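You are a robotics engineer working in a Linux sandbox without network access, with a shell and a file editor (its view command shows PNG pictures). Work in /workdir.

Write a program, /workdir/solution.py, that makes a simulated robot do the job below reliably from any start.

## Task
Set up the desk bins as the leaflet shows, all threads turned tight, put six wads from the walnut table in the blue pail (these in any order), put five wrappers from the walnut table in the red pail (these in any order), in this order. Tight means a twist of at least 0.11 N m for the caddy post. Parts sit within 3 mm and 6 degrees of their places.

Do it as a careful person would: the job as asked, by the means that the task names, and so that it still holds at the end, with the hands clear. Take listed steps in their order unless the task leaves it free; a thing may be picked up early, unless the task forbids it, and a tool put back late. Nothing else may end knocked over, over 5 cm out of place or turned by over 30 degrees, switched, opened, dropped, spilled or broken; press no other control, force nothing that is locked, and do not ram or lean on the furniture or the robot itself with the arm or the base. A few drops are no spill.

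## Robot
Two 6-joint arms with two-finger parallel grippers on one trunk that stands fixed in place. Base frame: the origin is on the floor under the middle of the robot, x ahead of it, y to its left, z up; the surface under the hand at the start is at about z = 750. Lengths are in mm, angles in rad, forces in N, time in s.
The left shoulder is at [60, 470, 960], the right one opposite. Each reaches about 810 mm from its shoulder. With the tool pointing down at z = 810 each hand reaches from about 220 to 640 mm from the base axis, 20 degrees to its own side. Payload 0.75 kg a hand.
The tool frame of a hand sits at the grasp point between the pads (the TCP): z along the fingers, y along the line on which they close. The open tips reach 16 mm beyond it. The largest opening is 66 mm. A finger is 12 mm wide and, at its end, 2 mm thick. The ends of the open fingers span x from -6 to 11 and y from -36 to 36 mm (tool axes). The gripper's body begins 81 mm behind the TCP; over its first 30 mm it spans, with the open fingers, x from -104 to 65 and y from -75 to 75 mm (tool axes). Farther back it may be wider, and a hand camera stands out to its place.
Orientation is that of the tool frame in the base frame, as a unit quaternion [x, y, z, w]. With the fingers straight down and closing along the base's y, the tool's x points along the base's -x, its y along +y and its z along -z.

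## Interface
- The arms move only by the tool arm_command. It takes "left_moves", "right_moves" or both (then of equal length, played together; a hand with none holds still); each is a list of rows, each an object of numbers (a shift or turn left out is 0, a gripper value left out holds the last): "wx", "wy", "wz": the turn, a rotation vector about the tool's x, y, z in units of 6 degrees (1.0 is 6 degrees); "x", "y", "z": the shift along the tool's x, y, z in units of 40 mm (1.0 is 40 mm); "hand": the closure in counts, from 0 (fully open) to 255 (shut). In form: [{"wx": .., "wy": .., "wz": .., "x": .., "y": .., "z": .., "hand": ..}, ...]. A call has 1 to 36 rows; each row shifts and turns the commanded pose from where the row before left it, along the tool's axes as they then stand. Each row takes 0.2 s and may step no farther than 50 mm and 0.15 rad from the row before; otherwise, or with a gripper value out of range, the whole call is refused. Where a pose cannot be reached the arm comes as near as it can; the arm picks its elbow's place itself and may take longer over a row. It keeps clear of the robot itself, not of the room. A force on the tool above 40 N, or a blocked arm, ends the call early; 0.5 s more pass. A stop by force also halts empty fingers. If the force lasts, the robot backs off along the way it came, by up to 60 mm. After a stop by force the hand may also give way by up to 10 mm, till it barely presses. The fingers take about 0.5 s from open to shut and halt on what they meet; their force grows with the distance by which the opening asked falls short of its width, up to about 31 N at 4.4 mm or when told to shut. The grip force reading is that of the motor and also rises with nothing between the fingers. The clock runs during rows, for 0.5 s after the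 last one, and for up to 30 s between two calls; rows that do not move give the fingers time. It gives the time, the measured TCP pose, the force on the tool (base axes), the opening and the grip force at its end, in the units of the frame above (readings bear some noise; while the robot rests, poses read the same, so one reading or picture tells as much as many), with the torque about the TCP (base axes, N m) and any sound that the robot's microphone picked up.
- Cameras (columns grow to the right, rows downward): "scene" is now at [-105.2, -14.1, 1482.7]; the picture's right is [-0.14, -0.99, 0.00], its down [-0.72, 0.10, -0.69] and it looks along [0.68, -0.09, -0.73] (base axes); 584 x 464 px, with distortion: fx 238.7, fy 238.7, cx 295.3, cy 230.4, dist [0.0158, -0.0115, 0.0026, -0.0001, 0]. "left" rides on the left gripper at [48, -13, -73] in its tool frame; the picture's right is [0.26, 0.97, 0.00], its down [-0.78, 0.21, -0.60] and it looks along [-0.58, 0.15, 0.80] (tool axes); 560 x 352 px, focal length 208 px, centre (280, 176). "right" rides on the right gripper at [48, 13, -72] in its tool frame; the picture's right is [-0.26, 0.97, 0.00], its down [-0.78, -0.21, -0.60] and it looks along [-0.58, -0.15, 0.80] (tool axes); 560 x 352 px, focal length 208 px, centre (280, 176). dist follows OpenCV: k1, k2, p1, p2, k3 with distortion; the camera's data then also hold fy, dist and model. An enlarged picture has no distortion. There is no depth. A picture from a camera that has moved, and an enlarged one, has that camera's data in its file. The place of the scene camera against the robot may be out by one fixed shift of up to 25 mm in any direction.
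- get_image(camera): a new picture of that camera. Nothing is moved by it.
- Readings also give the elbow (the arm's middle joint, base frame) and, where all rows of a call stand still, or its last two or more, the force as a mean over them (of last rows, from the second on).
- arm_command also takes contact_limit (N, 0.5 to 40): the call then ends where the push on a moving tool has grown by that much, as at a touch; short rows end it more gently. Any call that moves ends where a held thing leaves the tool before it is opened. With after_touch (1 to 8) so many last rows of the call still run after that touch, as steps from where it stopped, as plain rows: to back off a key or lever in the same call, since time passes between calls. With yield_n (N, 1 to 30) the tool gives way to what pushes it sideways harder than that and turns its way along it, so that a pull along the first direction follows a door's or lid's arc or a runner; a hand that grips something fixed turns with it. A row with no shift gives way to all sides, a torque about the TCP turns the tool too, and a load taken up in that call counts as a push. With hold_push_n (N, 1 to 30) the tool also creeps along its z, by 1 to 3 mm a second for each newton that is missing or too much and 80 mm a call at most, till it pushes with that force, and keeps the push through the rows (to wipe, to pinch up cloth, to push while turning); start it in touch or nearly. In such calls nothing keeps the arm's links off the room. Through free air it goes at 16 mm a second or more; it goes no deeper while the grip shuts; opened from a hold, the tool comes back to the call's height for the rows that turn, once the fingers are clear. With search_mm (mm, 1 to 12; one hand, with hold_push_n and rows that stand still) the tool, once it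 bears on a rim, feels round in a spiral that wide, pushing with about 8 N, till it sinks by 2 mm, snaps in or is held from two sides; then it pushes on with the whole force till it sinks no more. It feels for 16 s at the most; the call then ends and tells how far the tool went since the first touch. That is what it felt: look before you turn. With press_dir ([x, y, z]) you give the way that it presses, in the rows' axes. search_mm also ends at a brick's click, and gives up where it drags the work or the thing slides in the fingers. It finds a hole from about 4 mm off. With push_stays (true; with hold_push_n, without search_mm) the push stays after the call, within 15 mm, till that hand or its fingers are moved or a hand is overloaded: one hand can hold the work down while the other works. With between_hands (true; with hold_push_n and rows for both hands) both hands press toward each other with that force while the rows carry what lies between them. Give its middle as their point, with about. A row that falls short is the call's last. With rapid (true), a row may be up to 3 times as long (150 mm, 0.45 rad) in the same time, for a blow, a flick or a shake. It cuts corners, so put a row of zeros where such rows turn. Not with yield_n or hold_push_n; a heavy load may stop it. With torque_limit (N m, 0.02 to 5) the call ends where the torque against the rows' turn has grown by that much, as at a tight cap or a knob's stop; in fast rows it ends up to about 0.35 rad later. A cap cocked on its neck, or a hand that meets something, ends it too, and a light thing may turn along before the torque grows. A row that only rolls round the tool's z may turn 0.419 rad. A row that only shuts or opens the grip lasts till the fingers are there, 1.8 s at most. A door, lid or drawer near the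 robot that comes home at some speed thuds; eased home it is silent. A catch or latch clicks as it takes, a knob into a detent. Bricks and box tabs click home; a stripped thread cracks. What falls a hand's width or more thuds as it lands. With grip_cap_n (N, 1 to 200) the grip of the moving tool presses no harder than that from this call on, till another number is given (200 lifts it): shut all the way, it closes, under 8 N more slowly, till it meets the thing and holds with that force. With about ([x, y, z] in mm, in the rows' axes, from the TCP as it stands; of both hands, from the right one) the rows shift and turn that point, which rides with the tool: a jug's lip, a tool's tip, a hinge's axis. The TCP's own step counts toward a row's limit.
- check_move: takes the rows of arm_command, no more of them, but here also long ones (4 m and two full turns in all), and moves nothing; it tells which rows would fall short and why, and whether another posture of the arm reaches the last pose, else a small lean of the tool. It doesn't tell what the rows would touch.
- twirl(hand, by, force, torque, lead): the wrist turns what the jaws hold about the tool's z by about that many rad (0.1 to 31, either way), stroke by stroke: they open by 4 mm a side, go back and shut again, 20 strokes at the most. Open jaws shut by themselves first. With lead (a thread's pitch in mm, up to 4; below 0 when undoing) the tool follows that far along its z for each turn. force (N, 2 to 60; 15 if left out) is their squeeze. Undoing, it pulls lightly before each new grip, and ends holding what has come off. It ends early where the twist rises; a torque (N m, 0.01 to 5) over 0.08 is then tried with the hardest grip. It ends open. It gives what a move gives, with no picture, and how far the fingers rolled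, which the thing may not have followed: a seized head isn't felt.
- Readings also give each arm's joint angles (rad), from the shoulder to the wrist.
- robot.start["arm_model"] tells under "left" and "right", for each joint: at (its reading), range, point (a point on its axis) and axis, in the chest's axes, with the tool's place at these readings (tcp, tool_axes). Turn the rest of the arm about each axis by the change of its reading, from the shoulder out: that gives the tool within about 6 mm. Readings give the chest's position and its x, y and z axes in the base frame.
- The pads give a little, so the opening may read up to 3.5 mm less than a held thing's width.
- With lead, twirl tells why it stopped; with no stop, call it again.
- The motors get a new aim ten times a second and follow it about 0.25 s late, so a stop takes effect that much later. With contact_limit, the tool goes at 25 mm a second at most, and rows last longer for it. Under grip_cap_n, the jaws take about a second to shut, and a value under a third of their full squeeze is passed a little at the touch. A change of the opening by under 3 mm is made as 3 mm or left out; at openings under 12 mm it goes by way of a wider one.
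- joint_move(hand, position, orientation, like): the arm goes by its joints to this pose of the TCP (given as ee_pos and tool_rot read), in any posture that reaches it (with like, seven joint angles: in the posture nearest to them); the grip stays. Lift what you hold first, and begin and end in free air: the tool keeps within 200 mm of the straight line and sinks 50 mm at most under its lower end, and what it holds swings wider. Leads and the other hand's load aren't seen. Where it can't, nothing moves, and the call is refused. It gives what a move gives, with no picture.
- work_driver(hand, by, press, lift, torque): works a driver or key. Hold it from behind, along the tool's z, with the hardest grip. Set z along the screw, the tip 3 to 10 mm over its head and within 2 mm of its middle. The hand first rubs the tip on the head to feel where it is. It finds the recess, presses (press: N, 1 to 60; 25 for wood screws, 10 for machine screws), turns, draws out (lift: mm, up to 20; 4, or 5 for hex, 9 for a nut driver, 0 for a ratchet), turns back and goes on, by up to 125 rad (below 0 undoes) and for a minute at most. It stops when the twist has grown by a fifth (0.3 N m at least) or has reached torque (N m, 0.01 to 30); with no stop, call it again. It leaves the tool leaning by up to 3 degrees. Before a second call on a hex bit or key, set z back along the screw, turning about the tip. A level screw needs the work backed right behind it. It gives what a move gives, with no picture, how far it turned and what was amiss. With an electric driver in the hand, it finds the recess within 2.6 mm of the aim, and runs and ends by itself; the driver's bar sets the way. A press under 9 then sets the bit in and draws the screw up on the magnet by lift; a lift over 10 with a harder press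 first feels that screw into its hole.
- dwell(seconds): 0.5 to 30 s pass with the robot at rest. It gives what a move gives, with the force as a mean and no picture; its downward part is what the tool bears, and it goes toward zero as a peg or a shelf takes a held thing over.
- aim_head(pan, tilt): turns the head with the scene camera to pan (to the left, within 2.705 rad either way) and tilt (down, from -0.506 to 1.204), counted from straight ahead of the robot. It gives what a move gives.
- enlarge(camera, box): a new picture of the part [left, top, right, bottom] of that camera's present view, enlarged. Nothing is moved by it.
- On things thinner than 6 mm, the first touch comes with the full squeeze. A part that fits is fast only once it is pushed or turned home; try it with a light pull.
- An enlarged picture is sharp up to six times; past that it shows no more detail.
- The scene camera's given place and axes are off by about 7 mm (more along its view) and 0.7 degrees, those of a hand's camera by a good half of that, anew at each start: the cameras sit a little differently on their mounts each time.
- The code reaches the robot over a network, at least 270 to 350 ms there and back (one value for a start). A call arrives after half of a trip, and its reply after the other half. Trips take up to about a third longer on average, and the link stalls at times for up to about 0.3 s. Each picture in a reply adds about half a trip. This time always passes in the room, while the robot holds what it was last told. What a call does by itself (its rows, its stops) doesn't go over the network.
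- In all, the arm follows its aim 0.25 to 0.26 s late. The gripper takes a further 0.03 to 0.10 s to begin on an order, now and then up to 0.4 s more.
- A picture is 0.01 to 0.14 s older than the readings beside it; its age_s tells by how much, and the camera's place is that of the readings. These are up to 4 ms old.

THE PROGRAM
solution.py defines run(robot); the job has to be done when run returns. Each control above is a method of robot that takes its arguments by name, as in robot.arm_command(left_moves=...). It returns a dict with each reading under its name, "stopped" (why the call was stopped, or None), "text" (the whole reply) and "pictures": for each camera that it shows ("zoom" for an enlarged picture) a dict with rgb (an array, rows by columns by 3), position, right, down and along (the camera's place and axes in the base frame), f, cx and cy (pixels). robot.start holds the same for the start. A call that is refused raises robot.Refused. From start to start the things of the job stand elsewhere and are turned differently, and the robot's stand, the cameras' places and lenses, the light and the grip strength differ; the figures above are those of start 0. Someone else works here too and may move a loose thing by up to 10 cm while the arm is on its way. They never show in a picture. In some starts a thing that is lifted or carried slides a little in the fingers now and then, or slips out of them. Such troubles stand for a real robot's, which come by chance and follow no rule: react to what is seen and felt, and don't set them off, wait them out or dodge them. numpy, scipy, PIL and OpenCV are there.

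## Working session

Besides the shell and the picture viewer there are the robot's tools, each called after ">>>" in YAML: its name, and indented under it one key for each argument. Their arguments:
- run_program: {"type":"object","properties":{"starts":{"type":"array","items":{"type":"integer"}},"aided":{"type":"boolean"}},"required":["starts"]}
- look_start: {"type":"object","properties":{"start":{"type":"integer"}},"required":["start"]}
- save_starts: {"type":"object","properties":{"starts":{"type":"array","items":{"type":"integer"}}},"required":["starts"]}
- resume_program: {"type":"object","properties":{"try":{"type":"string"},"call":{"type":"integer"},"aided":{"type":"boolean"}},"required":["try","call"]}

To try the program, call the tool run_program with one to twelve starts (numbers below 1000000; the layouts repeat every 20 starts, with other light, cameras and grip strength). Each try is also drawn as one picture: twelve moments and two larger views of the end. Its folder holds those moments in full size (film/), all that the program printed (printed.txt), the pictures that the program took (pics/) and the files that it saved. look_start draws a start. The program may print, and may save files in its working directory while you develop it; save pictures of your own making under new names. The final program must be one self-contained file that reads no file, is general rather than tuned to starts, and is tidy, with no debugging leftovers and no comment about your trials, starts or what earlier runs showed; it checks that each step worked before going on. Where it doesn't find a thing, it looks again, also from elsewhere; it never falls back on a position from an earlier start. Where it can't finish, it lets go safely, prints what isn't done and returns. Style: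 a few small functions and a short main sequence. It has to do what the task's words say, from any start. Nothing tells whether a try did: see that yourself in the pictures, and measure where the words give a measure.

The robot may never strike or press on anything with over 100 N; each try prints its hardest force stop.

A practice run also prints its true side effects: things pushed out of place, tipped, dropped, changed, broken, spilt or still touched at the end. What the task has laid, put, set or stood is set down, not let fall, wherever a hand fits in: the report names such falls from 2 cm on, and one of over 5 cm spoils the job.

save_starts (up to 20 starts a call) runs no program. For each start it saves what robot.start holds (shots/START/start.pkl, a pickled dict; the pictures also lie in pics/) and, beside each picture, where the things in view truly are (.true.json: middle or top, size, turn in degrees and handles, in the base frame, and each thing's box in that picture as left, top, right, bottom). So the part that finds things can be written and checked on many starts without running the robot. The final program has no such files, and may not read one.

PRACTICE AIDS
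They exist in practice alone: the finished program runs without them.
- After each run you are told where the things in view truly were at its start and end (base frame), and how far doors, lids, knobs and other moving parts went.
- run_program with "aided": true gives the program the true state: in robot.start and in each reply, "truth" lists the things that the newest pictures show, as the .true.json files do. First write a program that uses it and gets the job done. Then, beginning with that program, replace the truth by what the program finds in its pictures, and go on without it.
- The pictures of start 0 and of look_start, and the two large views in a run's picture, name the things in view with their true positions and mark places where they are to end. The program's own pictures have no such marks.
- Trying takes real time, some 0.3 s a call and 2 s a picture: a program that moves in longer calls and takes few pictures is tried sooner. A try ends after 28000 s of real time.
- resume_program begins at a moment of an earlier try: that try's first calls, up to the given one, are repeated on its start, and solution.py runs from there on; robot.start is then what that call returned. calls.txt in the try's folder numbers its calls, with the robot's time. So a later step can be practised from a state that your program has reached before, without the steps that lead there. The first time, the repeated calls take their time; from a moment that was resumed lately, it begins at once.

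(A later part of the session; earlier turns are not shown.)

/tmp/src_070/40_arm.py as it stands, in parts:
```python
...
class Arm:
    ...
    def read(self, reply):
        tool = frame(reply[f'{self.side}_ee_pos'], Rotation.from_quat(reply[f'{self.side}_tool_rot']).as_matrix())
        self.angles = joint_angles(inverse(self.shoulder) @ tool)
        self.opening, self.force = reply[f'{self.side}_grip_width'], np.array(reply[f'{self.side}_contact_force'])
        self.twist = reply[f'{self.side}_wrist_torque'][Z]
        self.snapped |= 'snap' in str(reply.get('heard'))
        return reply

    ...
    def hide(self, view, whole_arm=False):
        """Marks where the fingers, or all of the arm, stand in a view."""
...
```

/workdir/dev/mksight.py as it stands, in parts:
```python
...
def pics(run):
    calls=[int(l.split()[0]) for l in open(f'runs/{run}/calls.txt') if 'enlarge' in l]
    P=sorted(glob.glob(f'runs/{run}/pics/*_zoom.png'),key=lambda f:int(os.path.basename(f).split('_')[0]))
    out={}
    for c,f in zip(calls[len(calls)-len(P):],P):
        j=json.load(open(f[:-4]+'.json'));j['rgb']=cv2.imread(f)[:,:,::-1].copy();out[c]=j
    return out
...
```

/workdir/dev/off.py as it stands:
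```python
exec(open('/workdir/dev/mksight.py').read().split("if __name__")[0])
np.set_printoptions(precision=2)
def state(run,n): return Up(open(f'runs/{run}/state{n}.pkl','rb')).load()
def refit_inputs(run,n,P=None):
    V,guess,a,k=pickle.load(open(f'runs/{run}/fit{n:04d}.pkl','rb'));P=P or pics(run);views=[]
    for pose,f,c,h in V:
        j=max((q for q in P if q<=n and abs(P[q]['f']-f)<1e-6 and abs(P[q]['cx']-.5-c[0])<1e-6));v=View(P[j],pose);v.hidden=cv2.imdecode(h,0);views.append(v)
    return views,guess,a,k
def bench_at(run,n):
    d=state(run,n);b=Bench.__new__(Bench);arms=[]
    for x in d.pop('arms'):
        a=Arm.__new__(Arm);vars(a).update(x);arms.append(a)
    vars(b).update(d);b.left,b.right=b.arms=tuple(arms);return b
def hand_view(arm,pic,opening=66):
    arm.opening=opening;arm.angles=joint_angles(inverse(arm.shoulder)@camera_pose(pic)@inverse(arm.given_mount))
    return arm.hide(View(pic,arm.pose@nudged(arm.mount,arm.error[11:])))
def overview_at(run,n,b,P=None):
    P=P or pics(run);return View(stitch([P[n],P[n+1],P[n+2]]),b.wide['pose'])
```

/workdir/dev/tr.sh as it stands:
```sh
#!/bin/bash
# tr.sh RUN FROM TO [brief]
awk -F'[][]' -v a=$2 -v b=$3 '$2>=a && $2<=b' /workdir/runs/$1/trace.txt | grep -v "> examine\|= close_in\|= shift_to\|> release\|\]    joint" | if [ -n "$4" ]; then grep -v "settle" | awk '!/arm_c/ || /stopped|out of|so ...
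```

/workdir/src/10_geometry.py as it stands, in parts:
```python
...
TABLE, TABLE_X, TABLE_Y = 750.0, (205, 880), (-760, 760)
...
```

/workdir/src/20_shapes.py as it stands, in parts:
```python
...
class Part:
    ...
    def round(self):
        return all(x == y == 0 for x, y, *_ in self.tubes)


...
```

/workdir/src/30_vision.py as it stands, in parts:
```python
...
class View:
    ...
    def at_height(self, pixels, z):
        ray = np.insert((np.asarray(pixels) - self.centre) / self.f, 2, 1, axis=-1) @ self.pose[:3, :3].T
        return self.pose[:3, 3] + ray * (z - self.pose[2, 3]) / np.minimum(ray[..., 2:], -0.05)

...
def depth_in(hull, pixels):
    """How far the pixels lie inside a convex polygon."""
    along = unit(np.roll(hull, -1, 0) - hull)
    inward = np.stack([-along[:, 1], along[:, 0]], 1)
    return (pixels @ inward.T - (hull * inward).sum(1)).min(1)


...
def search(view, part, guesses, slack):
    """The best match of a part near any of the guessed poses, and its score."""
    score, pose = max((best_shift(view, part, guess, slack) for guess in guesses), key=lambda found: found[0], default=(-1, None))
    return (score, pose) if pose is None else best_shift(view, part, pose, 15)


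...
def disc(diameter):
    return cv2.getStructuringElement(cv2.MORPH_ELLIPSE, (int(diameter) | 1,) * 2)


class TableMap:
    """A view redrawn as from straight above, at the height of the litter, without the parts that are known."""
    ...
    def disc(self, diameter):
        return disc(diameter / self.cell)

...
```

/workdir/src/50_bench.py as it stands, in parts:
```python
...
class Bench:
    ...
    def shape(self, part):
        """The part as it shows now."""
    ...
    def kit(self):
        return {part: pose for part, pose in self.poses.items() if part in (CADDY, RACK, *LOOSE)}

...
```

```bash
cd /workdir && W=170 dev/tr.sh 071_start69 770 850 | grep -v "fit caddy\|weigh\|trim\|way_into" | head -70
```

```text
[770] = examine left wrapper -> True 0.1s
[771] arm_c l n=4 p=[331.2 238.9 793.8] F=[-0.1 -0.4 2.9] w=65.9 T=0.05 t=1312.7
[771] settle [ 0.3 1.2 -1. 0.3 0.1 -0.1] -> [ 0.3 1.2 -1. 0.3 0.1 -0.1] 0
[772] arm_c l n=4 {'contact_limit': 10} p=[330.4 239. 765.4] F=[-0.4 0.8 2.4] w=65.9 T=-0.03 t=1314.5
[773] arm_c l n=1 p=[330.3 238.9 765. ] F=[-1.2 1.7 4.9] w=65.9 T=-0.04 t=1315.5
[774] arm_c l n=1 p=[330.5 238.8 764.9] F=[-2.9 4.4 12.6] w=65.5 T=-0.1 t=1316.5
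[775] arm_c l n=1 {'grip_cap_n': 12} p=[332.7 241.5 765.1] F=[-2.9 6.4 16. ] w=36.7 T=0.0 t=1321.9
[776] arm_c l n=1 p=[332.5 241.5 765.1] F=[-0.7 0.2 2.8] w=36.7 T=-0.03 t=1322.9
[777] arm_c l n=1 {'grip_cap_n': 20} p=[332.5 241.8 765.2] F=[ 0.1 0.9 -0.1] w=36.0 T=-0.03 t=1323.8
[778] arm_c l n=4 p=[332.2 242.1 780. ] F=[ 1.9 -1.9 -2.8] w=36.0 T=-0.02 t=1325.4
[778] > put_in_pail left red pail
[779] arm_c l n=29 p=[359.6 -62.7 922.3] F=[-0.9 2.9 0.5] w=36.0 T=-0.02 t=1332.6
[782] arm_c l n=7 p=[366.6 -76.8 863.6] F=[-4.1 6.8 0.7] w=36.0 T=0.01 t=1335.9
[783] arm_c l n=1 p=[367.7 -78.7 863.6] F=[0.8 1. 0.5] w=46.1 T=0.02 t=1337.1
[784] arm_c l n=5 p=[359.4 -64.7 903.5] F=[ 4.6 -7.8 -1.3] w=46.1 T=-0.02 t=1339.0
[785] arm_c l n=1 p=[358.5 -64.2 907.7] F=[-1.3 1.3 -3. ] w=65.9 T=0.0 t=1340.1
[785] checkpoint put wrapper 3 in the red pail 785
[785] STEP put wrapper 4 in the red pail
[785] > close_in left wrapper . <[ 0. 0. 18.5] y180.0 t0.0>
[786] arm_c l n=16 p=[491.7 213.6 829.1] F=[-0.7 0.3 0.8] w=65.9 T=0.01 t=1344.3
[787] = examine left wrapper -> True 0.1s
[788] arm_c l n=3 p=[499.6 214.6 792.2] F=[-2.8 2.9 1.3] w=65.9 T=0.03 t=1346.1
[788] settle [-0.8 1.2 -2.9 0.2 0.2 0.2] -> [-0.8 1.2 -2.9 0.2 0.2 0.2] 0
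[789] arm_c l n=5 {'contact_limit': 10} p=[498.5 215.3 765.5] F=[-0.4 0.4 2.7] w=65.9 T=0.03 t=1348.2
[790] arm_c l n=1 p=[498.7 215.3 765.4] F=[-1.8 2.5 6.7] w=65.9 T=0.02 t=1349.2
[791] arm_c l n=1 {'grip_cap_n': 12} p=[499.3 214.9 765. ] F=[ 2.3 -0.3 5.1] w=37.4 T=-0.05 t=1353.0
[792] arm_c l n=1 p=[499.3 214.2 765.4] F=[ 1.2 -1. 1.1] w=35.6 T=-0.02 t=1354.1
[793] arm_c l n=1 {'grip_cap_n': 20} p=[499.5 214.4 765.6] F=[-2.8 1.3 0. ] w=34.6 T=0.0 t=1355.1
[794] arm_c l n=5 p=[500.8 213.9 776. ] F=[ 2. -1.2 -4.4] w=34.6 T=-0.01 t=1356.9
[794] > put_in_pail left red pail
[795] arm_c l n=23 p=[359.8 -66.2 915.3] F=[ 1.8 -5.1 1. ] w=34.6 T=-0.03 t=1362.6
[798] arm_c l n=7 p=[368.3 -81.2 868.6] F=[-0.9 1.9 1.3] w=34.6 T=0.0 t=1365.9
[799] arm_c l n=1 p=[368.7 -80.7 866.3] F=[ 1.5 -2.1 1.6] w=44.3 T=0.03 t=1367.1
[800] arm_c l n=5 p=[361. -66.8 907. ] F=[ 3.9 -8.8 -0.8] w=44.3 T=-0.03 t=1368.8
[801] arm_c l n=1 p=[360.9 -66.2 906.7] F=[ 4.2 -9.3 -0.7] w=65.9 T=0.0 t=1370.0
[801] checkpoint put wrapper 4 in the red pail 801
[801] STEP put wrapper 5 in the red pail
[801] > rake right wrapper a(6, 4, 4)
[802] arm_c l n=20 p=[ 284. 518.4 1083.5] F=[3.1 1.4 1.2] w=65.9 T=0.01 t=1375.0
[804] arm_c r n=25 p=[ 650.7 -164.3 836.7] F=[-6.9 -3.2 1.2] w=65.9 T=-0.03 t=1381.8
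[805] = examine right wrapper -> True 0.1s
[805] > rake right wrapper a(6, 4, 4)
[806] arm_c r n=25 p=[ 659.6 -160.1 834.7] F=[-5.4 -3.3 1. ] w=65.9 T=-0.02 t=1388.2
[807] = examine right wrapper -> False 0.1s
[807] > rake right wrapper a(6, 4, 4)
[808] arm_c r n=25 p=[ 654.5 -162.8 836. ] F=[-5.8 -2.7 2.1] w=65.9 T=0.01 t=1394.5
[809] = examine right wrapper -> False 0.1s
[809] > rake right wrapper a(6, 4, 4)
[810] arm_c r n=25 p=[ 658.1 -160.4 834.6] F=[-5.1 -2.9 1.4] w=65.9 T=-0.02 t=1400.9
[811] = examine right wrapper -> False 0.0s
[811] > rake right wrapper a(6, 4, 4)
[812] arm_c r n=25 p=[ 656. -163.5 834.2] F=[-6.6 -2.9 0.9] w=65.9 T=-0.05 t=1407.3
[813] = examine right wrapper -> False 0.1s
[813] > rake right wrapper a(6, 4, 4)
[814] arm_c r n=25 p=[ 659.9 -160.1 831.8] F=[-6.2 -3.1 0.8] w=65.9 T=-0.02 t=1413.7
[815] = examine right wrapper -> False 0.1s
[815] > rake right wrapper a(6, 4, 4)
[816] arm_c r n=25 p=[ 652.1 -163.3 835.2] F=[-6.2 -3.5 1.1] w=65.9 T=-0.05 t=1420.1
[817] = examine right wrapper -> False 0.1s
[817] > rake right wrapper a(6, 4, 4)
[818] arm_c r n=25 p=[ 661.6 -158.7 834.7] F=[-6.3 -2.7 0.1] w=65.9 T=0.03 t=1426.5
[819] = examine right wrapper -> False 0.1s
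[819] ## trouble bin_piece wrapper red pail : the wrapper could not be taken
[819] checkpoint trouble 819
[819] > recover
[820] arm_c r n=16 p=[ 281.8 -519.9 1080.7] F=[ 2.5 -0.8 1.8] w=65.9 T=0.01 t=1431.0
[826] > rake right wrapper a(6, 4, 4)
[827] arm_c r n=25 p=[ 647. -163.9 834.2] F=[-7.3 -3.9 1.2] w=65.9 T=0.01 t=1440.9
[828] = examine right wrapper -> True 0.0s
[828] > rake right wrapper a(6, 4, 4)
```

```bash
cd /workdir && W=170 dev/tr.sh 071_start70 790 1030 b | grep -v "fit caddy\|weigh\|trim\|way_into\|checkpoint\|##" | head -70
```

```text
[792] > put_in_pail left blue pail
[793] arm_c l n=19 p=[406.4 232.3 915.5] F=[0.9 0.2 0.3] w=0.0 T=-0.01 t=1281.2 heard: thud stopped in row 13 (left hand): the held thing left the tool
[795] ! put_in_pail the wad has slipped out of the fingers
[795] > recover
[802] > close_in left wad . <[ 0. 0. 19.6] y-165.0 t10.0>
[805] = examine left wad -> True 0.1s
[813] > put_in_pail left blue pail
[820] STEP put wad 5 in the blue pail
[820] > close_in left wad . <[ 0. 0. 18.5] y180.0 t0.0>
[822] = examine left wad -> True 0.1s
[831] > put_in_pail left blue pail
[838] STEP put wad 6 in the blue pail
[838] > close_in left wad . <[ 0. 0. 18.5] y45.0 t0.0>
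[840] ! examine the wad is no longer where it was
[840] ! close_in the wad is no longer where it was
[840] > recover
[847] > seek wad blue pail a(9, 4, 4)
[851] > look_down_on <[520. 0. 750.] y0.0 t0.0>
[853] > look_down_on <[340. 290. 750.] y0.0 t0.0>
[855] > look_down_on <[ 340. -290. 750.] y0.0 t0.0>
[859] > look_down_on <[600. 280. 750.] y0.0 t0.0>
[863] > close_in left wad . <[-5. 0. 18.5] y-165.0 t0.0>
[865] ! examine the wad is no longer where it was
[865] ! close_in the wad is no longer where it was
[865] ! seek the wad is no longer where it was
[865] > recover
[872] > seek wad blue pail a(9, 4, 4)
[877] > look_down_on <[520. 0. 750.] y0.0 t0.0>
[879] > look_down_on <[340. 290. 750.] y0.0 t0.0>
[881] > look_down_on <[ 340. -290. 750.] y0.0 t0.0>
[885] > look_down_on <[600. 280. 750.] y0.0 t0.0>
[889] > close_in left wad . <[ 5. 0. 18.5] y-150.0 t0.0>
[891] ! examine the wad is no longer where it was
[891] ! close_in the wad is no longer where it was
[891] ! seek the wad is no longer where it was
[891] > recover
[898] > seek wad blue pail a(9, 4, 4)
[903] > look_down_on <[520. 0. 750.] y0.0 t0.0>
[905] > look_down_on <[340. 290. 750.] y0.0 t0.0>
[907] > look_down_on <[ 340. -290. 750.] y0.0 t0.0>
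[911] > look_down_on <[600. 280. 750.] y0.0 t0.0>
[915] > close_in left wad . <[ 0. 0. 18.5] y-150.0 t0.0>
[917] ! examine the wad is no longer where it was
[917] ! close_in the wad is no longer where it was
[917] ! seek the wad is no longer where it was
[917] > recover
[924] > seek wad blue pail a(9, 4, 4)
[929] > look_down_on <[520. 0. 750.] y0.0 t0.0>
[931] > look_down_on <[340. 290. 750.] y0.0 t0.0>
[933] > look_down_on <[ 340. -290. 750.] y0.0 t0.0>
[937] > look_down_on <[600. 280. 750.] y0.0 t0.0>
[941] > look_down_on <[ 600. -280. 750.] y0.0 t0.0>
[945] > look_down_on <[360. 540. 750.] y0.0 t0.0>
[949] > look_down_on <[ 360. -540. 750.] y0.0 t0.0>
[953] > look_down_on <[620. 540. 750.] y0.0 t0.0>
[957] > look_down_on <[ 620. -540. 750.] y0.0 t0.0>
[961] = seek wad blue pail a(9, 4, 4) -> False 1.8s
[961] > recover
[968] > seek wad blue pail a(9, 4, 4)
[973] > look_down_on <[520. 0. 750.] y0.0 t0.0>
[975] > look_down_on <[340. 290. 750.] y0.0 t0.0>
[977] > look_down_on <[ 340. -290. 750.] y0.0 t0.0>
[981] > look_down_on <[600. 280. 750.] y0.0 t0.0>
[985] > close_in left wad . <[ 0. 0. 18.5] y30.0 t0.0>
[987] ! examine the wad is no longer where it was
[987] ! close_in the wad is no longer where it was
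[987] ! seek the wad is no longer where it was
[987] > recover
[994] > seek wad blue pail a(9, 4, 4)
[999] > look_down_on <[520. 0. 750.] y0.0 t0.0>
```

```bash
cd /workdir && W=390 dev/pic.py 071_start69:805,807,809,811 071_start70:840,865,891,917,987,863,848,849 4; W=170 dev/tr.sh 071_start70 994 1070 b | grep -v "fit caddy\|weigh\|trim\|way_into\|checkpoint\|##" | head -20
```

```text
[994] > seek wad blue pail a(9, 4, 4)
[999] > look_down_on <[520. 0. 750.] y0.0 t0.0>
[1001] > look_down_on <[340. 290. 750.] y0.0 t0.0>
[1004] > look_down_on <[ 340. -290. 750.] y0.0 t0.0>
[1008] > look_down_on <[600. 280. 750.] y0.0 t0.0>
[1012] > close_in left wad . <[-5. 0. 20.3] y15.0 t20.0>
[1014] = examine left wad -> True 0.1s
[1023] = seek wad blue pail a(9, 4, 4) -> True 1.7s
[1023] > put_in_pail left blue pail
[1030] STEP check for stray wads
[1030] > seek wad blue pail a(1, 4, 4)
[1037] > look_down_on <[520. 0. 750.] y0.0 t0.0>
[1039] = seek wad blue pail a(1, 4, 4) -> False 1.2s
[1039] STEP put wrapper 1 in the red pail
[1039] > close_in right wrapper . <[ 0. 0. 18.5] y180.0 t0.0>
[1044] = examine right wrapper -> True 0.1s
[1051] > put_in_pail right red pail
[1058] STEP put wrapper 2 in the red pail
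[1058] > close_in right wrapper . <[ 0. 0. 18.5] y170.0 t0.0>
[1060] = examine right wrapper -> True 0.1s
```

View /tmp/m.png

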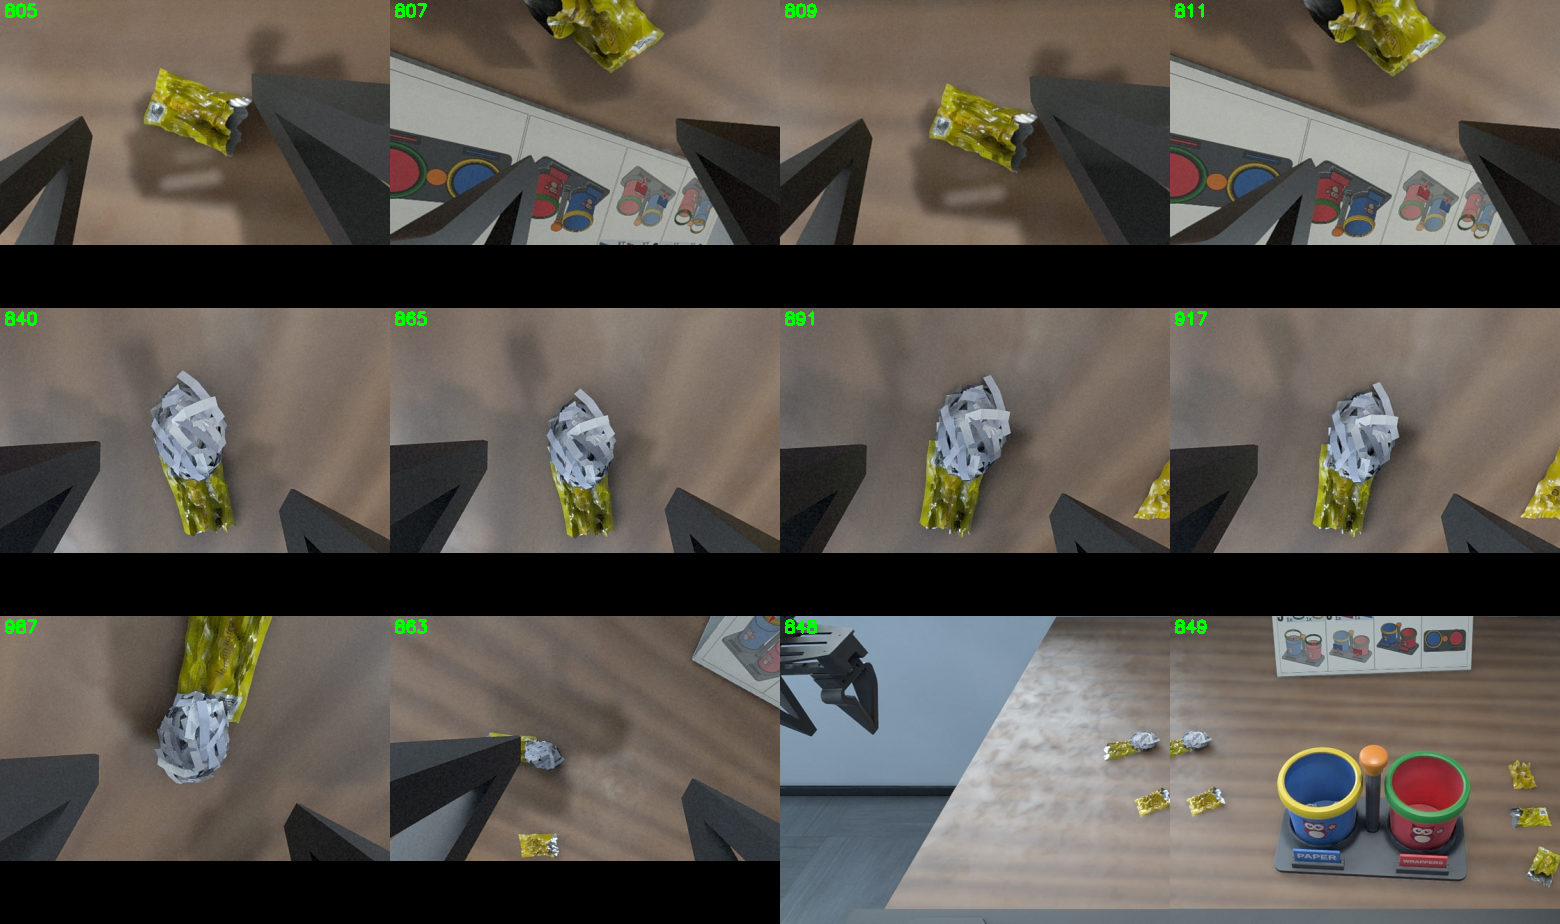

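```bash
cd /workdir && cat > /tmp/s4.py <<'EOF'
exec(open('/workdir/dev/off.py').read())
import re
out=[]
def stats(m,leaflet):
    outside = depth_in(leaflet, m.points[..., :2].reshape(-1, 2)).reshape(m.open.shape) < -2
    solid = cv2.morphologyEx((m.rough | m.yellow & m.open) & outside, cv2.MORPH_CLOSE, m.disc(8))
    count, labels = cv2.connectedComponents(cv2.morphologyEx(solid, cv2.MORPH_OPEN, m.disc(19)))
    for label in range(1,count):
        p=labels==label;pts=m.points[p];mid=pts.mean(0)
        smear = 5 * (mid - m.eye)[:2] / (mid - m.eye)[2]
        s=np.sqrt(abs(np.linalg.eigvalsh(np.cov(pts[:,:2].T)-np.outer(smear,smear))))
        yield mid[:2].round(),round(p.sum()*m.cell**2),s.round(1),round(m.yellow[p].mean(),2)
for d in sorted(glob.glob('runs/071_*')+glob.glob('runs/070_*')):
    run=os.path.basename(d);T=open(d+'/trace.txt').read()
    m=re.search(r'checkpoint check the owls again (\d+)',T)
    if not m: continue
    st=int(m[1]);b=bench_at(run,st);P=pics(run)
    for m in re.finditer(r'\[(\d+)\] [=!] examine (?:(left|right) (wad|wrapper)|the (wad|wrapper))',T):
        n=int(m[1])
        if n<st or n not in P: continue
        pos=np.array(P[n]['position']);arm=getattr(b,m[2]) if m[2] else b.left
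        v=hand_view(arm,P[n]);c=v.at_height(np.array(v.rgb.shape[1::-1])/2,TABLE+10)
        tm=TableMap(v,c[0]+np.array([-75,75]),c[1]+np.array([-75,75]),b.kit())
        L=sorted(stats(tm,b.leaflet),key=lambda s:np.linalg.norm(s[0]-c[:2]))
        if L: out.append(('hand',run,n,m[3] or 'X',*L[0]))
    ks=[k for k in P if k<=st and k+1 in P and k+2 in P and P[k]['rgb'].shape==P[k+1]['rgb'].shape and abs(P[k]['f']-P[k+1]['f'])<1 and abs(P[k]['f']-P[k+2]['f'])<1]
    v=overview_at(run,ks[-1],b,P)
    for a in b.arms: a.angles=a.home;a.hide(v,whole_arm=True)
    for s in stats(TableMap(v,TABLE_X,TABLE_Y,b.kit(),whole_table=True),b.leaflet):
        if s[1]>600: out.append(('scene',run,ks[-1],'wrapper' if s[3]>.22 else 'wad',*s))
for cam in('hand','scene'):
  for k in('wad','wrapper','X'):
    R=[o for o in out if o[0]==cam and o[3]==k]
    if not R: continue
    print(cam,k,len(R),'area',np.percentile([o[5] for o in R],[0,10,50,90,100]),'std',np.percentile([o[6][1] for o in R],[0,10,50,90,100]),'yellow',np.percentile([o[7] for o in R],[0,10,50,90,100]))
    for o in R:
        if o[6][1]>(21 if k=='wrapper' else 17) or k=='X': print('   ',*o[1:])
EOF
python3 /tmp/s4.py
```

```text
Traceback (most recent call last):
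  File "/tmp/s4.py", line 27, in <module>
    v=overview_at(run,ks[-1],b,P)
                      ~~^^^^
IndexError: list index out of range
```

```bash
cd /workdir && sed -i "s/ks=\[k for k in P if k<=st and.*/ks=[k for k in P if k<=st and k+1 in P and k+2 in P and k+3 in P and P[k]['cx']>P[k+1]['cx']+200 and P[k+1]['cx']>P[k+2]['cx']+200 and P[k]['position']==P[k+2]['position']]/" /tmp/s4.py && python3 /tmp/s4.py
```

```text
hand wad 107 area [ 724.  1566.  1730.  1982.4 2724. ] std [ 9.   12.36 13.2  14.   18.7 ] yellow [0.   0.   0.   0.   0.21]
    071_start70 1014 wad [549. 330.] 2505 [10.7 18.7] 0.21
    071_start85 737 wad [691. 131.] 2678 [10.2 18.2] 0.0
hand wrapper 189 area [ 152.  2084.6 2218.  2472.6 2874. ] std [ 3.9 14.1 15.9 18.1 19.5] yellow [0.47 0.59 0.68 0.8  0.87]
hand X 6 area [ 442.  1608.5 3451.  3559.  3571. ] std [ 6.4  13.55 26.15 26.35 26.4 ] yellow [0.   0.15 0.38 0.39 0.39]
    071_start69 619 X [348. 328.] 442 [5.2 6.4] 0.0
    071_start70 840 X [544. 345.] 3433 [10.7 26.1] 0.39
    071_start70 865 X [543. 345.] 3469 [10.8 26.3] 0.38
    071_start70 891 X [544. 345.] 3547 [11.  26.2] 0.38
    071_start70 917 X [544. 345.] 3571 [11.1 26.4] 0.38
    071_start70 987 X [547. 335.] 2775 [10.8 20.7] 0.31
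scene wad 125 area [ 621.  2215.6 2610.  5107.2 7461. ] std [  7.6   14.6   16.4  126.64 180.2 ] yellow [0. 0. 0. 0. 0.]
    070_start67 742 wad [ 211. -446.] 6154 [  3.2 129.5] 0.0
    070_start67 742 wad [352. 401.] 2614 [11.5 17.8] 0.0
    070_start71 657 wad [ 491. -441.] 3276 [14.4 17.3] 0.0
    070_start72 605 wad [ 210. -227.] 6280 [  2.6 151.3] 0.0
    070_start72 605 wad [210. 435.] 6239 [  2.9 140.8] 0.0
    070_start72 605 wad [668. 132.] 3296 [13.8 18.2] 0.0
    070_start73 694 wad [ 210. -449.] 5434 [  2.7 129. ] 0.0
    070_start73 694 wad [212. 194.] 4586 [ 3.7 88.8] 0.0
    070_start73 694 wad [333. 280.] 4599 [12.2 35.5] 0.0
    070_start75 938 wad [ 210. -178.] 7443 [  2.4 180.2] 0.0
    070_start75 938 wad [212. 468.] 6757 [  3.7 128.8] 0.0
    070_start77 559 wad [ 210. -134.] 4822 [  2.3 125. ] 0.0
    070_start77 559 wad [213. 376.] 4066 [ 4.3 69. ] 0.0
    070_start77 559 wad [ 473. -405.] 3141 [12.9 18.7] 0.0
    070_start79 609 wad [210. 271.] 4414 [  2.1 119. ] 0.0
    070_start79 609 wad [ 331. -587.] 3294 [14.5 17.4] 0.0
    070_start82 691 wad [ 513. -371.] 3146 [13.3 18.7] 0.0
    070_start82 691 wad [515. 382.] 2837 [13.  17.3] 0.0
    070_start83 647 wad [ 212. -298.] 7461 [  3.7 143. ] 0.0
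    070_start83 647 wad [209. 525.] 1696 [ 1.9 47.2] 0.0
    070_start83 647 wad [ 534. -195.] 2248 [11.3 17.4] 0.0
    071_start68 621 wad [210. 479.] 4216 [  2.3 105.7] 0.0
    071_start68 621 wad [291. 272.] 2750 [12.3 17.4] 0.0
    071_start69 593 wad [210. 339.] 5330 [  2.4 134. ] 0.0
    071_start70 724 wad [ 212. -537.] 2610 [ 4.1 45.6] 0.0
    071_start70 724 wad [382. 425.] 4934 [12.9 31.8] 0.0
    071_start77 540 wad [ 210. -148.] 5013 [  2.3 127.6] 0.0
    071_start77 540 wad [213. 367.] 3517 [ 4.5 58.3] 0.0
    071_start77 540 wad [ 474. -405.] 3056 [12.7 18.5] 0.0
    071_start84 711 wad [ 211. -414.] 6552 [  2.9 147.2] 0.0
    071_start84 711 wad [211. 304.] 7067 [  2.9 159.1] 0.0
    071_start85 644 wad [ 211. -273.] 6289 [  3.5 127.7] 0.0
    071_start85 644 wad [210. 427.] 6050 [  2.8 138.7] 0.0
    071_start85 644 wad [366. 567.] 2621 [11.5 17.9] 0.0
    071_start86 534 wad [210. 288.] 5170 [  2.6 125.2] 0.0
    071_start86 534 wad [ 299. -288.] 2822 [12.6 17.6] 0.0
    071_start87 725 wad [ 213. -482.] 2002 [ 4.6 32. ] 0.0
    071_start87 725 wad [211. 344.] 4547 [  2.9 103.2] 0.0
scene wrapper 84 area [ 2470.   2711.5  3049.   3388.2 11626. ] std [16.5  17.6  19.75 21.07 45.1 ] yellow [0.33 0.55 0.65 0.78 0.87]
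    070_start67 742 wrapper [ 681. -328.] 3524 [12.8 21.8] 0.75
    070_start75 938 wrapper [281. 416.] 3537 [13.  21.3] 0.6
    070_start75 938 wrapper [ 359. -388.] 3179 [11.8 21.1] 0.64
    070_start77 559 wrapper [273. 320.] 3177 [12.2 21.1] 0.56
    070_start77 559 wrapper [274. 460.] 3296 [12.9 21.1] 0.68
    071_start84 711 wrapper [ 400. -317.] 11626 [31.4 45.1] 0.33
    071_start85 644 wrapper [ 714. -215.] 3449 [12.3 21.4] 0.72
    071_start87 725 wrapper [ 478. -423.] 3143 [11.2 22.3] 0.65
    071_start87 725 wrapper [ 685. -325.] 3465 [12.5 21.7] 0.78
```

```bash
cd /workdir && W=150 dev/tr.sh 071_start87 925 1055 | grep -v "fit caddy\|weigh\|trim\|way_into\|checkpoint\|##\|settle" | head -110
```

```text
[925] arm_c l n=1 p=[359.2 -68.2 906.6] F=[ 4.3 -10.3 -0.2] w=66.1 T=0.02 t=1583.2
[925] STEP put wrapper 4 in the red pail
[925] > rake right wrapper a(6, 4, 4)
[926] arm_c l n=22 p=[ 284.2 519. 1081.8] F=[2.6 0.9 1.7] w=66.1 T=-0.02 t=1588.6
[928] arm_c r n=11 p=[ 435.3 -430.1 839.1] F=[-0.4 -0.4 1.4] w=66.1 T=0.02 t=1592.7
[929] = examine right wrapper -> False 0.1s
[929] > rake right wrapper a(6, 4, 4)
[930] arm_c r n=1 p=[ 440.5 -429.6 832.9] F=[-3.8 1.1 -0.1] w=66.1 T=-0.01 t=1594.4
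[931] = examine right wrapper -> True 0.1s
[932] arm_c r n=1 p=[ 441.6 -430.3 832.4] F=[-1.3 -1.3 1.4] w=18.2 T=-0.01 t=1597.4
[933] arm_c r n=3 p=[ 443.1 -432.2 798.3] F=[0.4 0.5 1.8] w=18.2 T=0.0 t=1598.8
[934] arm_c r n=4 {'contact_limit': 22} p=[ 441.9 -431.9 767.7] F=[ 1. -0.2 2.2] w=18.2 T=-0.07 t=1600.9
[935] arm_c r n=10 p=[ 418.1 -343. 767.3] F=[-3.5 -1.1 2.2] w=18.2 T=0.01 t=1603.7
[936] arm_c r n=3 p=[ 419.1 -343.2 800.1] F=[-0.2 -0.1 -2.4] w=18.2 T=-0.07 t=1605.2
[937] arm_c r n=10 p=[ 279.2 -519. 1077.6] F=[ 1.1 0.9 -1.9] w=18.2 T=-0.02 t=1608.1
[943] > rake right wrapper a(6, 4, 4)
[944] arm_c r n=1 p=[ 279.6 -519.9 1077.4] F=[-0.1 -0.7 0.7] w=65.7 T=0.01 t=1613.7
[945] arm_c r n=10 p=[ 395. -268.8 839.8] F=[-2. -0.8 2. ] w=65.7 T=-0.04 t=1616.5
[946] = examine right wrapper -> False 0.0s
[946] > close_in right wrapper . <[-5. 0. 18.5] y170.0 t0.0>
[947] arm_c r n=9 p=[ 404.7 -301.3 833.1] F=[ 3.4 2.1 -1.8] w=65.7 T=0.05 t=1619.7
[948] = examine right wrapper -> True 0.0s
[949] arm_c r n=3 p=[ 403. -302.4 797.9] F=[1.6 1.4 2. ] w=65.7 T=-0.04 t=1621.7
[950] arm_c r n=4 {'contact_limit': 10} p=[ 403.5 -302. 768.6] F=[0.4 0.7 1.6] w=65.7 T=0.0 t=1623.7
[951] arm_c r n=1 p=[ 403.5 -302.1 766.8] F=[1.9 0.6 2.3] w=65.7 T=-0.03 t=1624.7
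[952] arm_c r n=1 p=[ 403.4 -302.3 766.1] F=[0.8 0.3 8.4] w=65.7 T=0.03 t=1625.8
[953] arm_c r n=1 {'grip_cap_n': 12} p=[ 401.3 -299.4 766. ] F=[-0.5 1.4 7.9] w=0.0 T=-0.05 t=1631.6
[954] arm_c r n=1 p=[ 401.3 -299.3 766.1] F=[-2.7 -0.1 3.6] w=0.0 T=0.02 t=1632.6
[955] arm_c r n=1 {'grip_cap_n': 20} p=[ 401.4 -299.2 766.2] F=[-2.2 -0.9 0.6] w=0.0 T=-0.05 t=1633.7
[956] arm_c r n=1 p=[ 401.8 -299. 766.2] F=[ 0.6 -0.4 0. ] w=0.0 T=-0.02 t=1634.7
[957] arm_c r n=1 p=[ 401.1 -299.1 766.2] F=[ 0.6 -1. -1. ] w=65.7 T=0.03 t=1636.1
[958] arm_c r n=4 p=[ 400.4 -299.5 807.4] F=[-0.6 -0.1 -3.4] w=65.7 T=-0.03 t=1637.8
[958] ! close_in the fingers missed the wrapper
[958] > recover
[959] arm_c r n=10 p=[ 280.1 -519.7 1076.6] F=[ 1.2 -1.3 -1.7] w=65.7 T=-0.01 t=1640.7
[965] > close_in right wrapper . <[ 0. 0. 18.5] y0.0 t0.0>
[966] arm_c r n=12 p=[ 468.9 -205.8 836.4] F=[-4.5 -2.2 -0.2] w=65.7 T=-0.01 t=1648.5
[967] = examine right wrapper -> True 0.0s
[968] arm_c r n=4 p=[ 471.6 -201.2 798.3] F=[-3.5 -2.5 0.9] w=65.7 T=0.05 t=1650.6
[969] arm_c r n=5 {'contact_limit': 10} p=[ 470.9 -199.7 769.7] F=[1.6 0.2 2.2] w=65.7 T=0.05 t=1652.8
[970] arm_c r n=1 p=[ 470.3 -200. 766.6] F=[0.2 0.8 1.3] w=65.7 T=0.02 t=1653.8
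[971] arm_c r n=1 p=[ 470.4 -200. 766.5] F=[ 0.7 -0.7 8.1] w=65.7 T=0.03 t=1654.8
[972] arm_c r n=1 {'grip_cap_n': 12} p=[ 469.9 -201.6 766.2] F=[-4.5 -2.6 8.2] w=20.1 T=0.02 t=1660.8
[973] arm_c r n=1 p=[ 470. -201.6 766.3] F=[-0.5 -0.1 7.9] w=8.7 T=0.05 t=1661.8
[974] arm_c r n=1 {'grip_cap_n': 20} p=[ 469.9 -201.7 766.3] F=[2.9 2. 3.7] w=0.4 T=-0.04 t=1662.8
[975] arm_c r n=1 p=[ 470.9 -201.2 767.3] F=[ 2. 2. -1.3] w=0.0 T=0.03 t=1663.9
[976] arm_c r n=1 p=[ 470.9 -201. 767.7] F=[-1.1 -0.2 -0.6] w=66.1 T=-0.01 t=1665.3
[977] arm_c r n=4 p=[ 472.1 -200.9 815.7] F=[ 0.4 0.3 -2.8] w=66.1 T=-0.03 t=1666.9
[977] ! close_in the fingers missed the wrapper
[977] > recover
[978] arm_c r n=13 p=[ 283.8 -521.4 1084.9] F=[ 2.8 -0.6 1.7] w=66.1 T=-0.02 t=1670.4
[984] > close_in right wrapper . <[ 0. 0. 20.3] y30.0 t20.0>
[985] arm_c r n=14 p=[ 660.7 -309.2 842. ] F=[-4.7 -0.4 1.5] w=66.1 T=-0.07 t=1678.8
[986] = examine right wrapper -> True 0.0s
[986] > close_in right wrapper . <[-5. 0. 18.1] y-150.0 t30.0>
[987] arm_c r n=27 p=[ 661.5 -306.7 831.9] F=[-6.6 -2.4 0.8] w=66.1 T=0.02 t=1686.0
[988] = examine right wrapper -> True 0.0s
[989] arm_c r n=4 p=[ 680.8 -323.1 795.5] F=[-8. -2.4 0.9] w=66.1 T=-0.04 t=1688.2
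[990] arm_c r n=4 {'contact_limit': 10} p=[ 693.5 -330.7 771.3] F=[-9.3 -2.7 2.3] w=66.1 T=0.07 t=1690.2
[991] arm_c r n=1 p=[ 693.7 -330.7 771.3] F=[-4.9 -2.7 0.9] w=66.1 T=-0.07 t=1691.2
[992] arm_c r n=1 p=[ 693.4 -330.7 770. ] F=[-6. -1.9 1.6] w=66.1 T=-0.05 t=1692.3
[993] arm_c r n=1 p=[ 693. -330.8 766.9] F=[-9.6 -3.6 2.8] w=66.1 T=-0.02 t=1693.3
[994] arm_c r n=1 p=[ 693.2 -330.7 766.9] F=[-8.1 -2.5 3.2] w=66.1 T=-0.09 t=1694.4
[995] arm_c r n=1 p=[ 694.3 -330.6 767. ] F=[-3.8 -0.1 5.4] w=66.1 T=-0.17 t=1695.4
[996] arm_c r n=1 p=[ 694.3 -330.5 766.9] F=[-4.9 -0.3 6. ] w=66.1 T=-0.19 t=1696.4
[997] arm_c r n=1 {'grip_cap_n': 12} p=[ 696. -333. 766.3] F=[-8.1 -3.3 5.5] w=38.8 T=0.05 t=1700.2
[998] arm_c r n=1 p=[ 695.2 -332.9 766.4] F=[-1.5 -0.3 3.8] w=38.8 T=0.12 t=1701.4
[999] arm_c r n=1 {'grip_cap_n': 20} p=[ 694.3 -333.4 766.3] F=[-5.5 -1.9 3.3] w=38.4 T=0.07 t=1703.1
[1000] arm_c r n=4 p=[ 688.6 -335.2 767.1] F=[10.3 4.1 -2.7] w=38.4 T=0.06 t=1704.7
[1000] > put_in_pail right red pail
[1001] arm_c r n=25 p=[ 343.1 -101.3 920.3] F=[0.9 0.5 2.4] w=38.4 T=0.02 t=1710.9
[1004] arm_c r n=6 p=[356. -83.2 869.4] F=[-3. -3.1 1.6] w=38.4 T=0.03 t=1714.1
[1005] arm_c r n=1 p=[356.7 -83. 869.4] F=[-3.3 -3.3 1.1] w=49.4 T=-0.06 t=1715.3
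[1006] arm_c r n=5 p=[344.5 -96.9 908.7] F=[ 1.3 1.8 -3.4] w=49.4 T=0.01 t=1717.2
[1007] arm_c r n=1 p=[344.5 -96.2 909.9] F=[ 2.8 4. -0.7] w=66.1 T=0.0 t=1718.4
[1007] STEP put wrapper 5 in the red pail
[1007] > rake right wrapper a(6, 4, 4)
[1008] arm_c r n=11 p=[ 359.9 -231.3 828.7] F=[0.8 1.2 2. ] w=66.1 T=0.04 t=1727.8
[1009] = examine right wrapper -> False 0.0s
[1009] > rake right wrapper a(6, 4, 4)
[1010] arm_c r n=4 p=[ 339.3 -234.1 828.9] F=[0.7 0.4 0.8] w=66.1 T=-0.04 t=1735.3
[1011] = examine right wrapper -> True 0.0s
[1012] arm_c r n=1 p=[ 339. -234.6 826.5] F=[-0.5 -0.4 0.8] w=18.2 T=0.05 t=1738.3
[1013] arm_c r n=3 p=[ 341.9 -232.4 793.4] F=[0.1 0.5 2.4] w=18.2 T=0.01 t=1739.8
[1014] arm_c r n=5 {'contact_limit': 22} p=[ 339.8 -234.4 766.3] F=[-6.8 -5.8 14.3] w=17.5 T=0.04 t=1741.9
[1015] arm_c r n=10 p=[ 340.5 -234.1 766.5] F=[-1.2 0. 9.3] w=17.5 T=0.03 t=1743.6 stopped in row 5 (right hand): the force on the tool passed its lim
[1016] arm_c r n=8 p=[ 442.5 -248.7 797. ] F=[-4. -2.2 0.2] w=15.2 T=-0.04 t=1746.0
[1017] arm_c r n=12 p=[ 276.4 -521.1 1074.1] F=[ 3.3 -0.5 2.2] w=15.2 T=0.0 t=1749.3
[1023] > rake right wrapper a(6, 4, 4)
[1024] arm_c r n=1 p=[ 278.5 -520.1 1076.6] F=[-0.6 0.2 -2.8] w=66.1 T=-0.01 t=1762.0
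[1025] arm_c r n=12 p=[ 367.5 -217.4 834.7] F=[ 0.3 -0.6 1.4] w=66.1 T=-0.02 t=1765.3
[1026] = examine right wrapper -> False 0.1s
[1026] > rake right wrapper a(6, 4, 4)
[1027] arm_c r n=13 p=[ 383. -219.9 834.9] F=[0.5 1.2 0.6] w=66.1 T=0.02 t=1775.8
[1028] = examine right wrapper -> False 0.0s
[1029] arm_c r n=1 p=[ 381.3 -221.2 831.9] F=[0.1 0.4 0.4] w=18.2 T=0.01 t=1778.8
[1030] arm_c r n=3 p=[ 380.3 -222.7 798.8] F=[-0.6 0.2 1. ] w=18.2 T=-0.03 t=1780.3
[1031] arm_c r n=4 {'contact_limit': 22} p=[ 381.5 -220.7 780. ] F=[-0.5 -0.3 -0.4] w=18.2 T=-0.01 t=1782.6 stopped in row 4 (right hand): the force o
[1032] arm_c r n=12 p=[ 510.2 -236.4 771.8] F=[-4.7 -2.6 1.5] w=18.2 T=0.0 t=1785.9
[1033] arm_c r n=3 p=[ 511.2 -236. 800.5] F=[ 0.4 0. -2.5] w=18.2 T=0.0 t=1787.3
[1034] arm_c r n=13 p=[ 281.6 -520.9 1079.2] F=[ 2.6 -0.9 1.9] w=18.2 T=-0.04 t=1790.7
[1040] > close_in right wrapper . <[ 0. 0. 18.5] y0.0 t0.0>
[1041] arm_c r n=1 p=[ 279.4 -520.1 1078.7] F=[-0.1 0.6 0.8] w=66.1 T=0.0 t=1796.6
[1042] arm_c r n=12 p=[ 466.3 -196.7 839.2] F=[-4.1 -2.7 1.1] w=66.1 T=-0.02 t=1800.0
[1043] = examine right wrapper -> False 0.0s
[1043] > close_in right wrapper . <[ 0. 0. 18.5] y0.0 t0.0>
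[1044] arm_c r n=5 p=[ 465.7 -188.7 837.4] F=[-2.2 -2.1 1.1] w=66.1 T=-0.01 t=1802.3
[1045] = examine right wrapper -> True 0.0s
[1046] arm_c r n=4 p=[ 466.2 -187.5 797.4] F=[0. 1.3 1.9] w=66.1 T=0.06 t=1804.6
[1047] arm_c r n=5 {'contact_limit': 10} p=[ 467.8 -186.6 769.1] F=[-2.8 -2.8 1.9] w=66.1 T=-0.03 t=1806.7
```

```bash
cd /workdir && W=390 dev/pic.py 071_start87:929,931,940,946,948,961,967,980,1009,1011,1019,1028 4
```

```text
(no output)
```

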